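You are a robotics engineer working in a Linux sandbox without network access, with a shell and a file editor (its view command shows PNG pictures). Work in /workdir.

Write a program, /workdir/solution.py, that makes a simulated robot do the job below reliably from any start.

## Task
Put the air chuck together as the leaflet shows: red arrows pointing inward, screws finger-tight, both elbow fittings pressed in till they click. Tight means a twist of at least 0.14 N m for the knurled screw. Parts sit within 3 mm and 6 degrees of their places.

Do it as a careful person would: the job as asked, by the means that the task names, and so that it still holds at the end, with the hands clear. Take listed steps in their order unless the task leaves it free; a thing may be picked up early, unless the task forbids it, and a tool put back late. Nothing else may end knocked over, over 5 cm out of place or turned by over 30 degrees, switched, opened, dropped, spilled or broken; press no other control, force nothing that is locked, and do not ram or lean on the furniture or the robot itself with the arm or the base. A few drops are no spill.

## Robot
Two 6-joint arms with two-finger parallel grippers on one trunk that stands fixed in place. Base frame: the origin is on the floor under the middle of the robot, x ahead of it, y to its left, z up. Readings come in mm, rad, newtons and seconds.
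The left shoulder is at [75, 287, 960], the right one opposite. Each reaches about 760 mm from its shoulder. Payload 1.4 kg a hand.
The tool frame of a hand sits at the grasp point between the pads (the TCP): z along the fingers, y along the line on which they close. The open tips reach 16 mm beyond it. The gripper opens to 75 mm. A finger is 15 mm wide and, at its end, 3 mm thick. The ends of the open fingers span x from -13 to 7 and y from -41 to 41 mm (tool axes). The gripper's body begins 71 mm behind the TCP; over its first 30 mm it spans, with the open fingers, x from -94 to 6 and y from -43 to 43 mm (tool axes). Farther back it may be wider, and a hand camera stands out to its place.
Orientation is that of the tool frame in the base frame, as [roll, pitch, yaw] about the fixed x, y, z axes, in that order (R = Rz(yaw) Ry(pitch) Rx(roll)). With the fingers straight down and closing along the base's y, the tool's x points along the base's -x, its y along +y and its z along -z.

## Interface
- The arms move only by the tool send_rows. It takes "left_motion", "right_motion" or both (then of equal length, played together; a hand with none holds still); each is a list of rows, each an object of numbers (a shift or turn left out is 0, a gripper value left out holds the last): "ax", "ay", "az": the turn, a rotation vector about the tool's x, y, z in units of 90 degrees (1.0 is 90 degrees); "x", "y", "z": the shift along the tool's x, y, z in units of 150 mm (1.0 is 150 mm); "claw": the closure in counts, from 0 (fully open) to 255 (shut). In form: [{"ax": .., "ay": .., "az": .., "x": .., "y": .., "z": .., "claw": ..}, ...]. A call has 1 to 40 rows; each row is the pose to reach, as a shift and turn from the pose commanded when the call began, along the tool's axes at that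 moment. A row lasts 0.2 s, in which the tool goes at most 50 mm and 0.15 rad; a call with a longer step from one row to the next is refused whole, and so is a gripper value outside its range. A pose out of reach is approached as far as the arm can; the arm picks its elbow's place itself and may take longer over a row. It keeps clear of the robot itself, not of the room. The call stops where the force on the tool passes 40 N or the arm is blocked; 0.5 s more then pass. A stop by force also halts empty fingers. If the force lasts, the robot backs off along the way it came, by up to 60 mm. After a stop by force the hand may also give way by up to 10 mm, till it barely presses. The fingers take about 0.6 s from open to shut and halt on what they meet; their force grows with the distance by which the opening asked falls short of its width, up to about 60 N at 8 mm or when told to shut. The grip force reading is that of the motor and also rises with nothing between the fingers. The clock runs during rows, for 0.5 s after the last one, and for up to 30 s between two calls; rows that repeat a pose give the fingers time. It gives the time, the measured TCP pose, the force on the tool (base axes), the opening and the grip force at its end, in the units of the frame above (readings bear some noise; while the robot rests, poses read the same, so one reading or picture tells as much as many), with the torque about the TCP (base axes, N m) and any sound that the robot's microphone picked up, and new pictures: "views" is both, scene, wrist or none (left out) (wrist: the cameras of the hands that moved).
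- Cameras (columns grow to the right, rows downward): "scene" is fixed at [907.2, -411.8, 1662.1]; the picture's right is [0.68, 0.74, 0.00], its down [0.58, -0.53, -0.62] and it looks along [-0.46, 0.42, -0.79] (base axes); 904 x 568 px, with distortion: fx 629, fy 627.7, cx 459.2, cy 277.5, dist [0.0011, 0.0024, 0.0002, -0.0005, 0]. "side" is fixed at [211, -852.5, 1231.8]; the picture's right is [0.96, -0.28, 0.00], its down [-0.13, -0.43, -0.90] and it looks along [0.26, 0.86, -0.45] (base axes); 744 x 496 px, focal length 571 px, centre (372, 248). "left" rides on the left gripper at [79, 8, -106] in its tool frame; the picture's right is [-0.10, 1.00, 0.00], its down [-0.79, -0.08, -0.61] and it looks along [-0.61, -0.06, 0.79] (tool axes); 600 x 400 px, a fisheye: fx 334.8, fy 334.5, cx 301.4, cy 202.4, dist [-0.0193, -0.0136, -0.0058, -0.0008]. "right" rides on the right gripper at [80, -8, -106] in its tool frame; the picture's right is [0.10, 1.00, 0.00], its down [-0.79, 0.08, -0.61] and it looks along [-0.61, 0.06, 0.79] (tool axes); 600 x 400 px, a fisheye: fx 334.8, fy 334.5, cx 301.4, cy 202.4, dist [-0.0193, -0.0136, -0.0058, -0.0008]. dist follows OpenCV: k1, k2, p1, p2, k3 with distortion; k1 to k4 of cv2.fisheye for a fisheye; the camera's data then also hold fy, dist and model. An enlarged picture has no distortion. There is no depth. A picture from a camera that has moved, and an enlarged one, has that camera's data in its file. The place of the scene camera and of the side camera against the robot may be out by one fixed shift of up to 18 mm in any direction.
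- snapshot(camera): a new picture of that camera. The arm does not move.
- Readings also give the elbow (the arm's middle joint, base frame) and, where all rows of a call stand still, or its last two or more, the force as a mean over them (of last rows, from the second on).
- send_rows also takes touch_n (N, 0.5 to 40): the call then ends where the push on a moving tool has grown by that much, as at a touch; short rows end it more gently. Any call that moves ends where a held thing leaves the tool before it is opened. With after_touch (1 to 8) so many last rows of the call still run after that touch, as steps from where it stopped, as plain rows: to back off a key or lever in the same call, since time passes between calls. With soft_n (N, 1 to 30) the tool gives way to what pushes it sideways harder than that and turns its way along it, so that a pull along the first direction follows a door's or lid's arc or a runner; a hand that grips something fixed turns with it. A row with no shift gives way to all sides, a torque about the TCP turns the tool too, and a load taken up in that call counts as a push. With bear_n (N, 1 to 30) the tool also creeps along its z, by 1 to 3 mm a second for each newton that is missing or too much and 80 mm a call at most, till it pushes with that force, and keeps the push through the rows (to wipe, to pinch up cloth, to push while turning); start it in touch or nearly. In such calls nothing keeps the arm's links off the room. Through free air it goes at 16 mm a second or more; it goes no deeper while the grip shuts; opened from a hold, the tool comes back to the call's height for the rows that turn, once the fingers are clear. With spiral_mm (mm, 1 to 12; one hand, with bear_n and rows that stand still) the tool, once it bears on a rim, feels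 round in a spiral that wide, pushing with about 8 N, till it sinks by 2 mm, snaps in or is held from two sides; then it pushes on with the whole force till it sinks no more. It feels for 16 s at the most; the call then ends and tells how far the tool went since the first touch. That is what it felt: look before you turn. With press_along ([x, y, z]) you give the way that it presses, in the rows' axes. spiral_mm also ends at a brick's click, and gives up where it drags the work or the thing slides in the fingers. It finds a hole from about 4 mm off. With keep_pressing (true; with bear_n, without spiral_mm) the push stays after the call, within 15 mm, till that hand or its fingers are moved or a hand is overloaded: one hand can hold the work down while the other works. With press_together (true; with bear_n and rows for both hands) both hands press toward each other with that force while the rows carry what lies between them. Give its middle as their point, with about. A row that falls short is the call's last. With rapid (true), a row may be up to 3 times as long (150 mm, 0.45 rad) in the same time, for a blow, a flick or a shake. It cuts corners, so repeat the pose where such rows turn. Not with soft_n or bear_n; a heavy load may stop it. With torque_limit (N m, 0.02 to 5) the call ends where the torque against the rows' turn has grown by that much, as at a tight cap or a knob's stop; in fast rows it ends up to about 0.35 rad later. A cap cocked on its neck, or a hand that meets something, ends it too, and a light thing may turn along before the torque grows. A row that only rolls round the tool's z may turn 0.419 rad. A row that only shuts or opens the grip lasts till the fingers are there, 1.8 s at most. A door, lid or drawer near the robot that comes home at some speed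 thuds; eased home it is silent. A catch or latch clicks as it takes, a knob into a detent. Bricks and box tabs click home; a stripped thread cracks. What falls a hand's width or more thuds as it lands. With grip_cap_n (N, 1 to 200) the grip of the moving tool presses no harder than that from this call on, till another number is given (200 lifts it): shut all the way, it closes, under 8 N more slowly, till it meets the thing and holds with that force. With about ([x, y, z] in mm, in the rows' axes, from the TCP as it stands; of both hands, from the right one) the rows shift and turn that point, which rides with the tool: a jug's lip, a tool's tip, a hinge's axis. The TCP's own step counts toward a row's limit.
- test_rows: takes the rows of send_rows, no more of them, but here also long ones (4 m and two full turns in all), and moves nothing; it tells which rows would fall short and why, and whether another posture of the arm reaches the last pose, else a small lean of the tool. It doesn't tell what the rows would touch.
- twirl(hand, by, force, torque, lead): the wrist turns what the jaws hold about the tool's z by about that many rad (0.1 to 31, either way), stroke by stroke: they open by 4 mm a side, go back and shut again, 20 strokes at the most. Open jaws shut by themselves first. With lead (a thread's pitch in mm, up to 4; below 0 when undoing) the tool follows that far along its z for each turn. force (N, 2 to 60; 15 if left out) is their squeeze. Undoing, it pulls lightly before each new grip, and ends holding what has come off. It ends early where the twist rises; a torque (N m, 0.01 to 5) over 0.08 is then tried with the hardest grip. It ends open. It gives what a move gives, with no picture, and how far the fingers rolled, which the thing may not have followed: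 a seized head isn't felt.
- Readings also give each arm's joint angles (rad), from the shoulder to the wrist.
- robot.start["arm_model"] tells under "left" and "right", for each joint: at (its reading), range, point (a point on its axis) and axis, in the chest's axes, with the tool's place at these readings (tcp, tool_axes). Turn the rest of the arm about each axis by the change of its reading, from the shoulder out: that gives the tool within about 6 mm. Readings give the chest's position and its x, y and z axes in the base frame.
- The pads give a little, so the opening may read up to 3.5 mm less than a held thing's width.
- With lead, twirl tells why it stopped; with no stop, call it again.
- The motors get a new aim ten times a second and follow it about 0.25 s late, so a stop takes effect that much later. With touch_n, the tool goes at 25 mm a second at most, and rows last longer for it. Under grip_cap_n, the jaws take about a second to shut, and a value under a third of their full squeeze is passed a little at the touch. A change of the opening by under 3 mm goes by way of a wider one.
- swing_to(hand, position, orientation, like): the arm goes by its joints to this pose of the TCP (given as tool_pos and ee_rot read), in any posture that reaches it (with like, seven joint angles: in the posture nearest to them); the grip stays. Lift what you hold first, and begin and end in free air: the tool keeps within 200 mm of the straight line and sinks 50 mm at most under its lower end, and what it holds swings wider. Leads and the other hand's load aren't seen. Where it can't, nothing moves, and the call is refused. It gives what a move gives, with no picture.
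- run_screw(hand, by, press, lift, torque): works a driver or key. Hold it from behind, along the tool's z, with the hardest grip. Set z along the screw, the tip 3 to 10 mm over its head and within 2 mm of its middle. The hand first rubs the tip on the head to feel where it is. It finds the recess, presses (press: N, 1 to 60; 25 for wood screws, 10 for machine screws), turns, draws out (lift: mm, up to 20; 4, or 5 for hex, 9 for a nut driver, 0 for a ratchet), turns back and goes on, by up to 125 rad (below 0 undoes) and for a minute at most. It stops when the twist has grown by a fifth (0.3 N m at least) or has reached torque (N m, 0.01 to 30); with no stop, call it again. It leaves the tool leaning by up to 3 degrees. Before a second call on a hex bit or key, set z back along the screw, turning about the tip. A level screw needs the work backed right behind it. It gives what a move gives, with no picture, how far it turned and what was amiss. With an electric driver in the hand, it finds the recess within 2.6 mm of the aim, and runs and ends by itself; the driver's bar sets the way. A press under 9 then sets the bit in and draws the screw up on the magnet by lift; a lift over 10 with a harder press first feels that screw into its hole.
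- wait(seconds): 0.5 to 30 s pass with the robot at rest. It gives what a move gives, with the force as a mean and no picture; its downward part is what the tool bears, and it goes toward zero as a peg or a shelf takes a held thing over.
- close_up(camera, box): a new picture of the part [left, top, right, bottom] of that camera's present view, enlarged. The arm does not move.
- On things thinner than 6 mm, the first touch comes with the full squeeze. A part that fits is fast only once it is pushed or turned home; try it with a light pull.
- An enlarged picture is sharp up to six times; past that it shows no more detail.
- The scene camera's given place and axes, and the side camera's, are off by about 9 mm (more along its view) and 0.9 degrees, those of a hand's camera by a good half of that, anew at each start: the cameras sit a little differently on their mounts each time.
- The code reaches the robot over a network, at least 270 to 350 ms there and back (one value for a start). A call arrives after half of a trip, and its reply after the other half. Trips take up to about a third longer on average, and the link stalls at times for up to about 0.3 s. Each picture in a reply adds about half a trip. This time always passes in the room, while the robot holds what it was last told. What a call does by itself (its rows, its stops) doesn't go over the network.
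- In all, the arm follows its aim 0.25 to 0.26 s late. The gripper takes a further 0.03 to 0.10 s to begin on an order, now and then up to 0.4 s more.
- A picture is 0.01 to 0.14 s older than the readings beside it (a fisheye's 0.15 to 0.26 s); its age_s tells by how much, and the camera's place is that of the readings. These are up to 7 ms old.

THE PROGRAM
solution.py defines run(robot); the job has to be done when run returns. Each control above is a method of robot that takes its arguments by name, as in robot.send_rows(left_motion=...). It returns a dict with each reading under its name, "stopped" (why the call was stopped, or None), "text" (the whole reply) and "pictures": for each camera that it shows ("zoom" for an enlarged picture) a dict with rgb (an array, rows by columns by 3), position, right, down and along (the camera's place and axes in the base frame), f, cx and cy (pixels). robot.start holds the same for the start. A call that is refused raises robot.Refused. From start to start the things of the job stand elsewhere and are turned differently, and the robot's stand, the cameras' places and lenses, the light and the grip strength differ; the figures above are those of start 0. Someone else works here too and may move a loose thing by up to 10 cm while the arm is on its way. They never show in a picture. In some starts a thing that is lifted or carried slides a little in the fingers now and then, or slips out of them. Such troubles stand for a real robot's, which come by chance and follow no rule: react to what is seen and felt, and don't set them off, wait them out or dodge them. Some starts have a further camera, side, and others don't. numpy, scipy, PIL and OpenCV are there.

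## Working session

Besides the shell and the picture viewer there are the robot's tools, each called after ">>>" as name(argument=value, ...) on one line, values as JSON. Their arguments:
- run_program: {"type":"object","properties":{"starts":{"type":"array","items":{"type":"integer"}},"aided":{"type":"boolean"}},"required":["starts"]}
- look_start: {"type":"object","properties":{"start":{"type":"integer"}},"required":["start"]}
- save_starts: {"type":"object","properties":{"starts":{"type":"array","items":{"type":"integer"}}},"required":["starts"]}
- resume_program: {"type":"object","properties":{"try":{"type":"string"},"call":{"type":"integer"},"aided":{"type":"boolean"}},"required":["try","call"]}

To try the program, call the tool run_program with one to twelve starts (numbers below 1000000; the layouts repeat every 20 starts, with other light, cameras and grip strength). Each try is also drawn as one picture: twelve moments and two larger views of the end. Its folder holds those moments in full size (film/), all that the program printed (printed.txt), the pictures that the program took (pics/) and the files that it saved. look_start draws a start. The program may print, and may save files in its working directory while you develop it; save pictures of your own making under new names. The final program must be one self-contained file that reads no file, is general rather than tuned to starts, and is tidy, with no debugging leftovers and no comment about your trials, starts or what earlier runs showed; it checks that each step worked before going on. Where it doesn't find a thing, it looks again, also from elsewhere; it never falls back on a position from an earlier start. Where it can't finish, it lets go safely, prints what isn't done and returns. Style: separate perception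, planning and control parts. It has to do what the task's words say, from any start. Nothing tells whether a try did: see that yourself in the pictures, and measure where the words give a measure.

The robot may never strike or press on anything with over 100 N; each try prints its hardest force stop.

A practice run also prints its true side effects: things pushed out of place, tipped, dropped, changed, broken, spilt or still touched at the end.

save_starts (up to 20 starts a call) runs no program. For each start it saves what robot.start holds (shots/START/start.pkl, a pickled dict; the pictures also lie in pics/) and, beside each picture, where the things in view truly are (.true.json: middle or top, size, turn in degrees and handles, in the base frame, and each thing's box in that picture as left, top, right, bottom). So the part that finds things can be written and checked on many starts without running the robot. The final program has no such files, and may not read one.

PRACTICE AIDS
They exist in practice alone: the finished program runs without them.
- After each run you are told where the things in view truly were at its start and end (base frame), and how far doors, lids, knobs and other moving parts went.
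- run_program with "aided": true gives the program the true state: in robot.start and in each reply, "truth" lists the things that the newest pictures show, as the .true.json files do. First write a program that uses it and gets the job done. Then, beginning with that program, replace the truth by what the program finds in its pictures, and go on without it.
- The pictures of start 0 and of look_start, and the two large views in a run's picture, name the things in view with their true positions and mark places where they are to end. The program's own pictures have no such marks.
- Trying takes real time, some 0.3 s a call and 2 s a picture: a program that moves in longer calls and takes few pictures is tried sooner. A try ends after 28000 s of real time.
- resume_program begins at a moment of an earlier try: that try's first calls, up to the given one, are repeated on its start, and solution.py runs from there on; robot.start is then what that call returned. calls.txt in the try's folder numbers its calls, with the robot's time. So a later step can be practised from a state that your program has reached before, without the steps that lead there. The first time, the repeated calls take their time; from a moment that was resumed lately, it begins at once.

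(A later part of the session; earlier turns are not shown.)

>>> run_program(starts=[500,501,502,503,504,505,506,507,508,510,512,516])

```text
start 500: the program ran to its end; ended at 3248 s after 1116 calls; force stops 0; side effects: none; picture: runs/034_start500/film.png
truly, at the start (base frame, mm): green spring middle [411.0, 381.0, 768.0], turned -90.0 degrees; green spring middle [411.0, 326.0, 768.0], turned -90.0 degrees; green spring middle [412.0, 271.0, 768.0], turned -90.0 degrees; bronze piston middle [619.0, 408.0, 748.0], turned -96.0 degrees; wedge slide middle [436.0, 212.0, 764.0], turned 4.0 degrees; wedge slide middle [437.0, 160.0, 764.0], turned -4.0 degrees; red seal ring middle [642.0, 214.0, 757.0], turned -100.0 degrees; chuck cover middle [595.0, -257.0, 759.0], turned -101.0 degrees; locating block middle [392.0, -203.0, 769.0], turned 3.0 degrees; locating block middle [392.0, -247.0, 769.0], turned -3.0 degrees; locating block middle [392.0, -291.0, 769.0], turned 3.0 degrees; locating block middle [392.0, -335.0, 770.0], turned -3.0 degrees; knurled screw middle [448.0, -218.0, 761.0], turned -90.0 degrees; knurled screw middle [448.0, -288.0, 761.0], turned -90.0 degrees; knurled screw middle [448.0, -358.0, 761.0], turned -90.0 degrees; knurled screw middle [447.0, -428.0, 761.0], turned -90.0 degrees
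truly, at the end (base frame, mm): green spring middle [551.0, -25.0, 762.0], turned -151.0 degrees; green spring middle [551.0, 24.0, 762.0], turned -5.0 degrees; green spring middle [594.0, -1.0, 762.0], turned -166.0 degrees; bronze piston middle [566.0, -1.0, 781.0], turned -105.0 degrees; wedge slide middle [565.0, -41.0, 795.0], turned -90.0 degrees; wedge slide middle [565.0, 40.0, 795.0], turned 90.0 degrees; red seal ring middle [565.0, 0.0, 799.0], turned -129.0 degrees; chuck cover middle [565.0, 0.0, 807.0], turned -90.0 degrees; locating block middle [607.0, -1.0, 818.0], turned 0.0 degrees; locating block middle [565.0, 42.0, 818.0], turned -90.0 degrees; locating block middle [566.0, -43.0, 818.0], turned 90.0 degrees; locating block middle [523.0, -1.0, 818.0], turned 0.0 degrees; knurled screw middle [607.0, 42.0, 810.0], turned -78.0 degrees; knurled screw middle [607.0, -43.0, 810.0], turned -114.0 degrees; knurled screw middle [523.0, 42.0, 810.0], turned -81.0 degrees; knurled screw middle [523.0, -43.0, 810.0], turned -110.0 degrees
The chuck is assembled.

start 501: the program ran to its end; ended at 3028 s after 1035 calls; force stops 0; side effects: none; picture: runs/034_start501/film.png
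truly, at the start (base frame, mm): green spring middle [385.0, 437.0, 768.0], turned -84.0 degrees; green spring middle [391.0, 383.0, 768.0], turned -84.0 degrees; green spring middle [397.0, 328.0, 768.0], turned -84.0 degrees; bronze piston middle [587.0, 424.0, 748.0], turned -84.0 degrees; wedge slide middle [427.0, 271.0, 764.0], turned 10.0 degrees; wedge slide middle [433.0, 219.0, 764.0], turned 2.0 degrees; red seal ring middle [633.0, 262.0, 757.0], turned -93.0 degrees; chuck cover middle [606.0, -246.0, 759.0], turned -91.0 degrees; locating block middle [388.0, -222.0, 769.0], turned 11.0 degrees; locating block middle [394.0, -266.0, 769.0], turned 5.0 degrees; locating block middle [400.0, -310.0, 769.0], turned 11.0 degrees; locating block middle [406.0, -353.0, 770.0], turned 5.0 degrees; knurled screw middle [446.0, -229.0, 761.0], turned -82.0 degrees; knurled screw middle [455.0, -299.0, 761.0], turned -82.0 degrees; knurled screw middle [465.0, -368.0, 761.0], turned -82.0 degrees; knurled screw middle [475.0, -437.0, 761.0], turned -82.0 degrees
truly, at the end (base frame, mm): green spring middle [550.0, -25.0, 762.0], turned -152.0 degrees; green spring middle [551.0, 24.0, 762.0], turned 5.0 degrees; green spring middle [594.0, 0.0, 762.0], turned -43.0 degrees; bronze piston middle [565.0, 0.0, 781.0], turned -95.0 degrees; wedge slide middle [565.0, -42.0, 795.0], turned -90.0 degrees; wedge slide middle [565.0, 40.0, 795.0], turned 90.0 degrees; red seal ring middle [565.0, 0.0, 799.0], turned -134.0 degrees; chuck cover middle [565.0, -1.0, 807.0], turned -90.0 degrees; locating block middle [607.0, -1.0, 818.0], turned -1.0 degrees; locating block middle [565.0, 41.0, 818.0], turned 90.0 degrees; locating block middle [565.0, -42.0, 818.0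], turned 90.0 degrees; locating block middle [523.0, -1.0, 818.0], turned -1.0 degrees; knurled screw middle [607.0, 42.0, 810.0], turned -36.0 degrees; knurled screw middle [607.0, -43.0, 810.0], turned -84.0 degrees; knurled screw middle [523.0, 42.0, 810.0], turned -77.0 degrees; knurled screw middle [523.0, -43.0, 810.0], turned -99.0 degrees
The chuck is assembled.

start 502: the program ran to its end; ended at 1585 s after 335 calls; force stops 1, the hardest at 40 N; side effects: none; picture: runs/034_start502/film.png
truly, at the start (base frame, mm): green spring middle [413.0, 449.0, 768.0], turned -86.0 degrees; green spring middle [416.0, 394.0, 768.0], turned -86.0 degrees; green spring middle [420.0, 339.0, 768.0], turned -86.0 degrees; bronze piston middle [640.0, 416.0, 748.0], turned -84.0 degrees; wedge slide middle [448.0, 281.0, 764.0], turned 8.0 degrees; wedge slide middle [451.0, 229.0, 764.0], turned 0.0 degrees; red seal ring middle [624.0, 209.0, 757.0], turned -103.0 degrees; chuck cover middle [633.0, -264.0, 759.0], turned -79.0 degrees; locating block middle [424.0, -179.0, 769.0], turned -6.0 degrees; locating block middle [416.0, -222.0, 769.0], turned -12.0 degrees; locating block middle [409.0, -265.0, 769.0], turned -6.0 degrees; locating block middle [402.0, -309.0, 770.0], turned -12.0 degrees; knurled screw middle [476.0, -203.0, 761.0], turned -99.0 degrees; knurled screw middle [465.0, -272.0, 761.0], turned -99.0 degrees; knurled screw middle [453.0, -341.0, 761.0], turned -99.0 degrees; knurled screw middle [442.0, -410.0, 761.0], turned -99.0 degrees
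truly, at the end (base frame, mm): green spring middle [551.0, -25.0, 762.0], turned -170.0 degrees; green spring middle [551.0, 24.0, 762.0], turned 0.0 degrees; green spring middle [593.0, 0.0, 762.0], turned -49.0 degrees; bronze piston middle [566.0, -1.0, 781.0], turned -84.0 degrees; wedge slide middle [565.0, -48.0, 796.0], turned -89.0 degrees; wedge slide middle [566.0, 40.0, 795.0], turned 92.0 degrees; red seal ring middle [624.0, 209.0, 757.0], turned -103.0 degrees; chuck cover middle [633.0, -264.0, 759.0], turned -79.0 degrees; locating block middle [424.0, -179.0, 769.0], turned -6.0 degrees; locating block middle [416.0, -222.0, 769.0], turned -12.0 degrees; locating block middle [409.0, -265.0, 769.0], turned -6.0 degrees; locating block middle [402.0, -309.0, 770.0], turned -12.0 degrees; knurled screw middle [476.0, -203.0, 761.0], turned -99.0 degrees; knurled screw middle [465.0, -272.0, 761.0], turned -99.0 degrees; knurled screw middle [453.0, -341.0, 761.0], turned -99.0 degrees; knurled screw middle [442.0, -410.0, 761.0], turned -99.0 degrees
Stopped: no loose slide is found.
Not fitted: slide, ring, cover, screw, screw, screw, screw, block, block, block, block, elbow, elbow.

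start 503: the program ran to its end; ended at 3393 s after 1165 calls; force stops 0; side effects: none; picture: runs/034_start503/film.png
truly, at the start (base frame, mm): green spring middle [382.0, 425.0, 768.0], turned -87.0 degrees; green spring middle [384.0, 370.0, 768.0], turned -87.0 degrees; green spring middle [387.0, 315.0, 768.0], turned -87.0 degrees; bronze piston middle [689.0, 373.0, 748.0], turned -81.0 degrees; wedge slide middle [414.0, 257.0, 764.0], turned 7.0 degrees; wedge slide middle [416.0, 205.0, 764.0], turned -1.0 degrees; red seal ring middle [622.0, 204.0, 757.0], turned -101.0 degrees; chuck cover middle [638.0, -250.0, 759.0], turned -76.0 degrees; locating block middle [383.0, -186.0, 769.0], turned 11.0 degrees; locating block middle [390.0, -229.0, 769.0], turned 5.0 degrees; locating block middle [396.0, -273.0, 769.0], turned 11.0 degrees; locating block middle [402.0, -317.0, 770.0], turned 5.0 degrees; knurled screw middle [441.0, -193.0, 761.0], turned -82.0 degrees; knurled screw middle [451.0, -262.0, 761.0], turned -82.0 degrees; knurled screw middle [461.0, -331.0, 761.0], turned -82.0 degrees; knurled screw middle [471.0, -401.0, 761.0], turned -82.0 degrees
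truly, at the end (base frame, mm): green spring middle [551.0, -24.0, 762.0], turned -143.0 degrees; green spring middle [551.0, 24.0, 762.0], turned -4.0 degrees; green spring middle [593.0, 0.0, 762.0], turned -173.0 degrees; bronze piston middle [565.0, -1.0, 781.0], turned -93.0 degrees; wedge slide middle [565.0, -41.0, 795.0], turned -90.0 degrees; wedge slide middle [565.0, 41.0, 795.0], turned 90.0 degrees; red seal ring middle [565.0, 0.0, 799.0], turned -82.0 degrees; chuck cover middle [565.0, -1.0, 807.0], turned -90.0 degrees; locating block middle [607.0, 0.0, 818.0], turned 0.0 degrees; locating block middle [565.0, 41.0, 818.0], turned -90.0 degrees; locating block middle [565.0, -43.0, 818.0], turned 90.0 degrees; locating block middle [523.0, 0.0, 818.0], turned 1.0 degrees; knurled screw middle [607.0, 42.0, 810.0], turned -47.0 degrees; knurled screw middle [607.0, -43.0, 810.0], turned -84.0 degrees; knurled screw middle [523.0, 42.0, 810.0], turned -74.0 degrees; knurled screw middle [523.0, -43.0, 810.0], turned -94.0 degrees
The chuck is assembled.

start 504: the program ran to its end; ended at 3081 s after 1040 calls; force stops 0; side effects: none; picture: runs/034_start504/film.png
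truly, at the start (base frame, mm): green spring middle [421.0, 395.0, 768.0], turned -97.0 degrees; green spring middle [414.0, 340.0, 768.0], turned -97.0 degrees; green spring middle [407.0, 285.0, 768.0], turned -97.0 degrees; bronze piston middle [613.0, 404.0, 748.0], turned -81.0 degrees; wedge slide middle [424.0, 223.0, 764.0], turned -3.0 degrees; wedge slide middle [417.0, 171.0, 764.0], turned -11.0 degrees; red seal ring middle [612.0, 224.0, 757.0], turned -97.0 degrees; chuck cover middle [615.0, -223.0, 759.0], turned -84.0 degrees; locating block middle [429.0, -195.0, 769.0], turned 3.0 degrees; locating block middle [429.0, -239.0, 769.0], turned -3.0 degrees; locating block middle [429.0, -283.0, 769.0], turned 3.0 degrees; locating block middle [429.0, -327.0, 770.0], turned -3.0 degrees; knurled screw middle [485.0, -210.0, 761.0], turned -90.0 degrees; knurled screw middle [485.0, -280.0, 761.0], turned -90.0 degrees; knurled screw middle [485.0, -350.0, 761.0], turned -90.0 degrees; knurled screw middle [485.0, -420.0, 761.0], turned -90.0 degrees
truly, at the end (base frame, mm): green spring middle [551.0, -25.0, 762.0], turned 177.0 degrees; green spring middle [551.0, 23.0, 762.0], turned -15.0 degrees; green spring middle [594.0, -1.0, 762.0], turned -172.0 degrees; bronze piston middle [565.0, -1.0, 781.0], turned -91.0 degrees; wedge slide middle [565.0, -41.0, 795.0], turned -91.0 degrees; wedge slide middle [565.0, 41.0, 795.0], turned 89.0 degrees; red seal ring middle [565.0, 0.0, 799.0], turned -97.0 degrees; chuck cover middle [565.0, 0.0, 807.0], turned -90.0 degrees; locating block middle [607.0, -1.0, 818.0], turned 180.0 degrees; locating block middle [565.0, 42.0, 818.0], turned -90.0 degrees; locating block middle [565.0, -42.0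, 818.0], turned 89.0 degrees; locating block middle [523.0, 0.0, 818.0], turned 0.0 degrees; knurled screw middle [607.0, 42.0, 810.0], turned -72.0 degrees; knurled screw middle [607.0, -43.0, 810.0], turned -90.0 degrees; knurled screw middle [523.0, 42.0, 810.0], turned -84.0 degrees; knurled screw middle [523.0, -43.0, 810.0], turned -110.0 degrees
The chuck is assembled.

start 505: the program ran to its end; ended at 3109 s after 1041 calls; force stops 0; side effects: none; picture: runs/034_start505/film.png
truly, at the start (base frame, mm): green spring middle [386.0, 424.0, 768.0], turned -90.0 degrees; green spring middle [385.0, 369.0, 768.0], turned -90.0 degrees; green spring middle [385.0, 314.0, 768.0], turned -90.0 degrees; bronze piston middle [553.0, 417.0, 748.0], turned -127.0 degrees; wedge slide middle [409.0, 254.0, 764.0], turned 4.0 degrees; wedge slide middle [409.0, 202.0, 764.0], turned -4.0 degrees; red seal ring middle [609.0, 217.0, 757.0], turned -98.0 degrees; chuck cover middle [604.0, -233.0, 759.0], turned -85.0 degrees; locating block middle [393.0, -174.0, 769.0], turned 4.0 degrees; locating block middle [394.0, -218.0, 769.0], turned -2.0 degrees; locating block middle [395.0, -262.0, 769.0], turned 4.0 degrees; locating block middle [396.0, -306.0, 770.0], turned -2.0 degrees; knurled screw middle [449.0, -188.0, 761.0], turned -89.0 degrees; knurled screw middle [451.0, -258.0, 761.0], turned -89.0 degrees; knurled screw middle [452.0, -328.0, 761.0], turned -89.0 degrees; knurled screw middle [454.0, -398.0, 761.0], turned -89.0 degrees
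truly, at the end (base frame, mm): green spring middle [550.0, -24.0, 762.0], turned -143.0 degrees; green spring middle [551.0, 24.0, 762.0], turned -4.0 degrees; green spring middle [593.0, -1.0, 762.0], turned -35.0 degrees; bronze piston middle [566.0, 0.0, 781.0], turned -137.0 degrees; wedge slide middle [565.0, -42.0, 795.0], turned -90.0 degrees; wedge slide middle [565.0, 42.0, 795.0], turned 90.0 degrees; red seal ring middle [565.0, 0.0, 799.0], turned -149.0 degrees; chuck cover middle [565.0, 0.0, 807.0], turned -90.0 degrees; locating block middle [607.0, 0.0, 818.0], turned 0.0 degrees; locating block middle [565.0, 42.0, 818.0], turned -90.0 degrees; locating block middle [565.0, -42.0, 818.0], turned -90.0 degrees; locating block middle [524.0, 0.0, 818.0], turned -180.0 degrees; knurled screw middle [607.0, 42.0, 810.0], turned -75.0 degrees; knurled screw middle [607.0, -43.0, 810.0], turned -80.0 degrees; knurled screw middle [523.0, 42.0, 810.0], turned -84.0 degrees; knurled screw middle [523.0, -43.0, 810.0], turned -109.0 degrees
The chuck is assembled.

start 506: the program ran to its end; ended at 3176 s after 1078 calls; force stops 0; side effects: none; picture: runs/034_start506/film.png
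truly, at the start (base frame, mm): green spring middle [427.0, 385.0, 768.0], turned -100.0 degrees; green spring middle [418.0, 331.0, 768.0], turned -100.0 degrees; green spring middle [408.0, 276.0, 768.0], turned -100.0 degrees; bronze piston middle [675.0, 409.0, 748.0], turned -86.0 degrees; wedge slide middle [422.0, 213.0, 764.0], turned -6.0 degrees; wedge slide middle [413.0, 162.0, 764.0], turned -14.0 degrees; red seal ring middle [637.0, 213.0, 757.0], turned -81.0 degrees; chuck cover middle [611.0, -258.0, 759.0], turned -69.0 degrees; locating block middle [386.0, -159.0, 769.0], turned 8.0 degrees; locating block middle [390.0, -203.0, 769.0], turned 2.0 degrees; locating block middle [394.0, -247.0, 769.0], turned 8.0 degrees; locating block middle [397.0, -291.0, 770.0], turned 2.0 degrees; knurled screw middle [443.0, -170.0, 761.0], turned -85.0 degrees; knurled screw middle [449.0, -239.0, 761.0], turned -85.0 degrees; knurled screw middle [455.0, -309.0, 761.0], turned -85.0 degrees; knurled screw middle [461.0, -379.0, 761.0], turned -85.0 degrees
truly, at the end (base frame, mm): green spring middle [551.0, -24.0, 762.0], turned 171.0 degrees; green spring middle [551.0, 24.0, 762.0], turned -17.0 degrees; green spring middle [594.0, 0.0, 762.0], turned -176.0 degrees; bronze piston middle [565.0, -1.0, 781.0], turned -86.0 degrees; wedge slide middle [565.0, -42.0, 795.0], turned -90.0 degrees; wedge slide middle [565.0, 42.0, 795.0], turned 90.0 degrees; red seal ring middle [565.0, 0.0, 799.0], turned -89.0 degrees; chuck cover middle [565.0, 0.0, 807.0], turned -90.0 degrees; locating block middle [608.0, 0.0, 818.0], turned 0.0 degrees; locating block middle [565.0, 42.0, 818.0], turned -90.0 degrees; locating block middle [565.0, -43.0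, 818.0], turned -91.0 degrees; locating block middle [524.0, 0.0, 818.0], turned 0.0 degrees; knurled screw middle [607.0, 42.0, 810.0], turned -73.0 degrees; knurled screw middle [607.0, -43.0, 810.0], turned -89.0 degrees; knurled screw middle [523.0, 42.0, 810.0], turned -81.0 degrees; knurled screw middle [523.0, -43.0, 810.0], turned -111.0 degrees
The chuck is assembled.

start 507: the program ran to its end; ended at 3064 s after 1067 calls; force stops 0; side effects: none; picture: runs/034_start507/film.png
truly, at the start (base frame, mm): green spring middle [410.0, 403.0, 768.0], turned -90.0 degrees; green spring middle [410.0, 348.0, 768.0], turned -90.0 degrees; green spring middle [410.0, 293.0, 768.0], turned -90.0 degrees; bronze piston middle [674.0, 404.0, 748.0], turned -91.0 degrees; wedge slide middle [434.0, 233.0, 764.0], turned 4.0 degrees; wedge slide middle [435.0, 181.0, 764.0], turned -4.0 degrees; red seal ring middle [630.0, 245.0, 757.0], turned -99.0 degrees; chuck cover middle [629.0, -220.0, 759.0], turned -69.0 degrees; locating block middle [407.0, -166.0, 769.0], turned 0.0 degrees; locating block middle [405.0, -209.0, 769.0], turned -6.0 degrees; locating block middle [402.0, -253.0, 769.0], turned 0.0 degrees; locating block middle [399.0, -297.0, 770.0], turned -6.0 degrees; knurled screw middle [462.0, -184.0, 761.0], turned -93.0 degrees; knurled screw middle [458.0, -254.0, 761.0], turned -93.0 degrees; knurled screw middle [454.0, -324.0, 761.0], turned -93.0 degrees; knurled screw middle [450.0, -393.0, 761.0], turned -93.0 degrees
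truly, at the end (base frame, mm): green spring middle [550.0, -24.0, 762.0], turned -154.0 degrees; green spring middle [551.0, 24.0, 762.0], turned -5.0 degrees; green spring middle [593.0, 0.0, 762.0], turned -39.0 degrees; bronze piston middle [565.0, -1.0, 781.0], turned -91.0 degrees; wedge slide middle [565.0, -42.0, 795.0], turned -90.0 degrees; wedge slide middle [565.0, 41.0, 795.0], turned 90.0 degrees; red seal ring middle [565.0, 0.0, 799.0], turned -149.0 degrees; chuck cover middle [565.0, 0.0, 807.0], turned -90.0 degrees; locating block middle [607.0, -1.0, 818.0], turned 0.0 degrees; locating block middle [565.0, 42.0, 818.0], turned -90.0 degrees; locating block middle [565.0, -42.0, 818.0], turned -90.0 degrees; locating block middle [523.0, 0.0, 818.0], turned 0.0 degrees; knurled screw middle [607.0, 42.0, 810.0], turned -91.0 degrees; knurled screw middle [607.0, -43.0, 810.0], turned -96.0 degrees; knurled screw middle [523.0, 42.0, 810.0], turned -89.0 degrees; knurled screw middle [523.0, -43.0, 810.0], turned -110.0 degrees
The chuck is assembled.

start 508: the program ran to its end; ended at 3452 s after 1131 calls; force stops 0; side effects: none; picture: runs/034_start508/film.png
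truly, at the start (base frame, mm): green spring middle [391.0, 423.0, 768.0], turned -84.0 degrees; green spring middle [397.0, 369.0, 768.0], turned -84.0 degrees; green spring middle [403.0, 314.0, 768.0], turned -84.0 degrees; bronze piston middle [589.0, 405.0, 748.0], turned -58.0 degrees; wedge slide middle [434.0, 257.0, 764.0], turned 10.0 degrees; wedge slide middle [440.0, 205.0, 764.0], turned 2.0 degrees; red seal ring middle [623.0, 211.0, 757.0], turned -92.0 degrees; chuck cover middle [646.0, -252.0, 759.0], turned -83.0 degrees; locating block middle [377.0, -159.0, 769.0], turned 11.0 degrees; locating block middle [383.0, -202.0, 769.0], turned 5.0 degrees; locating block middle [390.0, -246.0, 769.0], turned 11.0 degrees; locating block middle [396.0, -289.0, 770.0], turned 5.0 degrees; knurled screw middle [435.0, -165.0, 761.0], turned -82.0 degrees; knurled screw middle [445.0, -235.0, 761.0], turned -82.0 degrees; knurled screw middle [455.0, -304.0, 761.0], turned -82.0 degrees; knurled screw middle [465.0, -373.0, 761.0], turned -82.0 degrees
truly, at the end (base frame, mm): green spring middle [551.0, -24.0, 762.0], turned -141.0 degrees; green spring middle [550.0, 24.0, 762.0], turned 2.0 degrees; green spring middle [593.0, -1.0, 762.0], turned -33.0 degrees; bronze piston middle [565.0, 0.0, 781.0], turned -69.0 degrees; wedge slide middle [565.0, -42.0, 795.0], turned -90.0 degrees; wedge slide middle [565.0, 40.0, 795.0], turned 90.0 degrees; red seal ring middle [565.0, 0.0, 799.0], turned -125.0 degrees; chuck cover middle [565.0, -1.0, 807.0], turned -90.0 degrees; locating block middle [607.0, -1.0, 818.0], turned 0.0 degrees; locating block middle [565.0, 42.0, 818.0], turned -90.0 degrees; locating block middle [565.0, -43.0,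 818.0], turned 90.0 degrees; locating block middle [523.0, 0.0, 818.0], turned 0.0 degrees; knurled screw middle [607.0, 42.0, 810.0], turned -47.0 degrees; knurled screw middle [523.0, -43.0, 810.0], turned -43.0 degrees; knurled screw middle [607.0, -43.0, 810.0], turned -111.0 degrees; knurled screw middle [523.0, 42.0, 810.0], turned -73.0 degrees
The chuck is assembled.

start 510: the program ran to its end; ended at 3149 s after 1114 calls; force stops 0; side effects: none; picture: runs/034_start510/film.png
truly, at the start (base frame, mm): green spring middle [402.0, 401.0, 768.0], turned -83.0 degrees; green spring middle [409.0, 346.0, 768.0], turned -83.0 degrees; green spring middle [416.0, 292.0, 768.0], turned -83.0 degrees; bronze piston middle [597.0, 391.0, 748.0], turned -118.0 degrees; wedge slide middle [447.0, 235.0, 764.0], turned 11.0 degrees; wedge slide middle [454.0, 184.0, 764.0], turned 3.0 degrees; red seal ring middle [624.0, 209.0, 757.0], turned -88.0 degrees; chuck cover middle [630.0, -225.0, 759.0], turned -76.0 degrees; locating block middle [397.0, -145.0, 769.0], turned 4.0 degrees; locating block middle [397.0, -189.0, 769.0], turned -2.0 degrees; locating block middle [397.0, -233.0, 769.0], turned 4.0 degrees; locating block middle [398.0, -277.0, 770.0], turned -2.0 degrees; knurled screw middle [453.0, -159.0, 761.0], turned -89.0 degrees; knurled screw middle [453.0, -229.0, 761.0], turned -89.0 degrees; knurled screw middle [454.0, -299.0, 761.0], turned -89.0 degrees; knurled screw middle [455.0, -369.0, 761.0], turned -89.0 degrees
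truly, at the end (base frame, mm): green spring middle [550.0, -24.0, 762.0], turned -140.0 degrees; green spring middle [552.0, 24.0, 762.0], turned 5.0 degrees; green spring middle [594.0, -1.0, 762.0], turned -164.0 degrees; bronze piston middle [566.0, 0.0, 781.0], turned -128.0 degrees; wedge slide middle [565.0, -42.0, 795.0], turned -90.0 degrees; wedge slide middle [565.0, 40.0, 795.0], turned 90.0 degrees; red seal ring middle [565.0, 0.0, 799.0], turned -139.0 degrees; chuck cover middle [565.0, 0.0, 807.0], turned -90.0 degrees; locating block middle [607.0, 0.0, 818.0], turned -1.0 degrees; locating block middle [565.0, 42.0, 818.0], turned -89.0 degrees; locating block middle [565.0, -42.0, 818.0], turned -90.0 degrees; locating block middle [523.0, 0.0, 818.0], turned 0.0 degrees; knurled screw middle [607.0, 42.0, 810.0], turned -81.0 degrees; knurled screw middle [607.0, -43.0, 810.0], turned -91.0 degrees; knurled screw middle [523.0, 42.0, 810.0], turned -78.0 degrees; knurled screw middle [523.0, -43.0, 810.0], turned -100.0 degrees
The chuck is assembled.

start 512: the program ran to its end; ended at 2933 s after 1003 calls; force stops 0; side effects: none; picture: runs/034_start512/film.png
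truly, at the start (base frame, mm): green spring middle [418.0, 394.0, 768.0], turned -98.0 degrees; green spring middle [410.0, 340.0, 768.0], turned -98.0 degrees; green spring middle [402.0, 286.0, 768.0], turned -98.0 degrees; bronze piston middle [687.0, 386.0, 748.0], turned -117.0 degrees; wedge slide middle [417.0, 223.0, 764.0], turned -4.0 degrees; wedge slide middle [410.0, 171.0, 764.0], turned -12.0 degrees; red seal ring middle [668.0, 195.0, 757.0], turned -97.0 degrees; chuck cover middle [605.0, -275.0, 759.0], turned -98.0 degrees; locating block middle [415.0, -184.0, 769.0], turned -5.0 degrees; locating block middle [408.0, -227.0, 769.0], turned -11.0 degrees; locating block middle [402.0, -271.0, 769.0], turned -5.0 degrees; locating block middle [396.0, -314.0, 770.0], turned -11.0 degrees; knurled screw middle [468.0, -206.0, 761.0], turned -98.0 degrees; knurled screw middle [458.0, -276.0, 761.0], turned -98.0 degrees; knurled screw middle [448.0, -345.0, 761.0], turned -98.0 degrees; knurled screw middle [438.0, -414.0, 761.0], turned -98.0 degrees
truly, at the end (base frame, mm): green spring middle [551.0, -25.0, 762.0], turned -153.0 degrees; green spring middle [550.0, 24.0, 762.0], turned -16.0 degrees; green spring middle [592.0, 0.0, 762.0], turned -46.0 degrees; bronze piston middle [565.0, 0.0, 781.0], turned -115.0 degrees; wedge slide middle [565.0, -41.0, 795.0], turned -90.0 degrees; wedge slide middle [565.0, 41.0, 795.0], turned 90.0 degrees; red seal ring middle [565.0, 0.0, 799.0], turned -115.0 degrees; chuck cover middle [565.0, 0.0, 807.0], turned -90.0 degrees; locating block middle [607.0, 0.0, 818.0], turned -1.0 degrees; locating block middle [565.0, 42.0, 818.0], turned -90.0 degrees; locating block middle [565.0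, -42.0, 818.0], turned -90.0 degrees; locating block middle [523.0, 0.0, 818.0], turned 0.0 degrees; knurled screw middle [607.0, 42.0, 810.0], turned -90.0 degrees; knurled screw middle [607.0, -43.0, 810.0], turned -102.0 degrees; knurled screw middle [523.0, 42.0, 810.0], turned -84.0 degrees; knurled screw middle [523.0, -43.0, 810.0], turned -109.0 degrees
The chuck is assembled.

start 516: the program ran to its end; ended at 3129 s after 1091 calls; force stops 0; side effects: none; picture: runs/034_start516/film.png
truly, at the start (base frame, mm): green spring middle [428.0, 410.0, 768.0], turned -96.0 degrees; green spring middle [422.0, 356.0, 768.0], turned -96.0 degrees; green spring middle [416.0, 301.0, 768.0], turned -96.0 degrees; bronze piston middle [644.0, 387.0, 748.0], turned -65.0 degrees; wedge slide middle [434.0, 239.0, 764.0], turned -2.0 degrees; wedge slide middle [428.0, 187.0, 764.0], turned -10.0 degrees; red seal ring middle [628.0, 203.0, 757.0], turned -92.0 degrees; chuck cover middle [651.0, -253.0, 759.0], turned -70.0 degrees; locating block middle [426.0, -200.0, 769.0], turned 1.0 degrees; locating block middle [424.0, -244.0, 769.0], turned -5.0 degrees; locating block middle [423.0, -288.0, 769.0], turned 1.0 degrees; locating block middle [422.0, -332.0, 770.0], turned -5.0 degrees; knurled screw middle [481.0, -216.0, 761.0], turned -92.0 degrees; knurled screw middle [479.0, -286.0, 761.0], turned -92.0 degrees; knurled screw middle [477.0, -356.0, 761.0], turned -92.0 degrees; knurled screw middle [475.0, -426.0, 761.0], turned -92.0 degrees
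truly, at the end (base frame, mm): green spring middle [550.0, -25.0, 762.0], turned -177.0 degrees; green spring middle [551.0, 23.0, 762.0], turned -18.0 degrees; green spring middle [593.0, -1.0, 762.0], turned -178.0 degrees; bronze piston middle [566.0, -1.0, 781.0], turned -83.0 degrees; wedge slide middle [565.0, -42.0, 795.0], turned -90.0 degrees; wedge slide middle [565.0, 40.0, 795.0], turned 90.0 degrees; red seal ring middle [565.0, 0.0, 799.0], turned -146.0 degrees; chuck cover middle [565.0, 0.0, 807.0], turned -90.0 degrees; locating block middle [607.0, -1.0, 818.0], turned -1.0 degrees; locating block middle [565.0, 42.0, 818.0], turned -90.0 degrees; locating block middle [565.0, -43.0, 818.0], turned 90.0 degrees; locating block middle [524.0, 0.0, 818.0], turned 0.0 degrees; knurled screw middle [607.0, 42.0, 810.0], turned -82.0 degrees; knurled screw middle [607.0, -43.0, 810.0], turned -97.0 degrees; knurled screw middle [523.0, 42.0, 810.0], turned -94.0 degrees; knurled screw middle [523.0, -43.0, 810.0], turned -108.0 degrees
The chuck is assembled.
```

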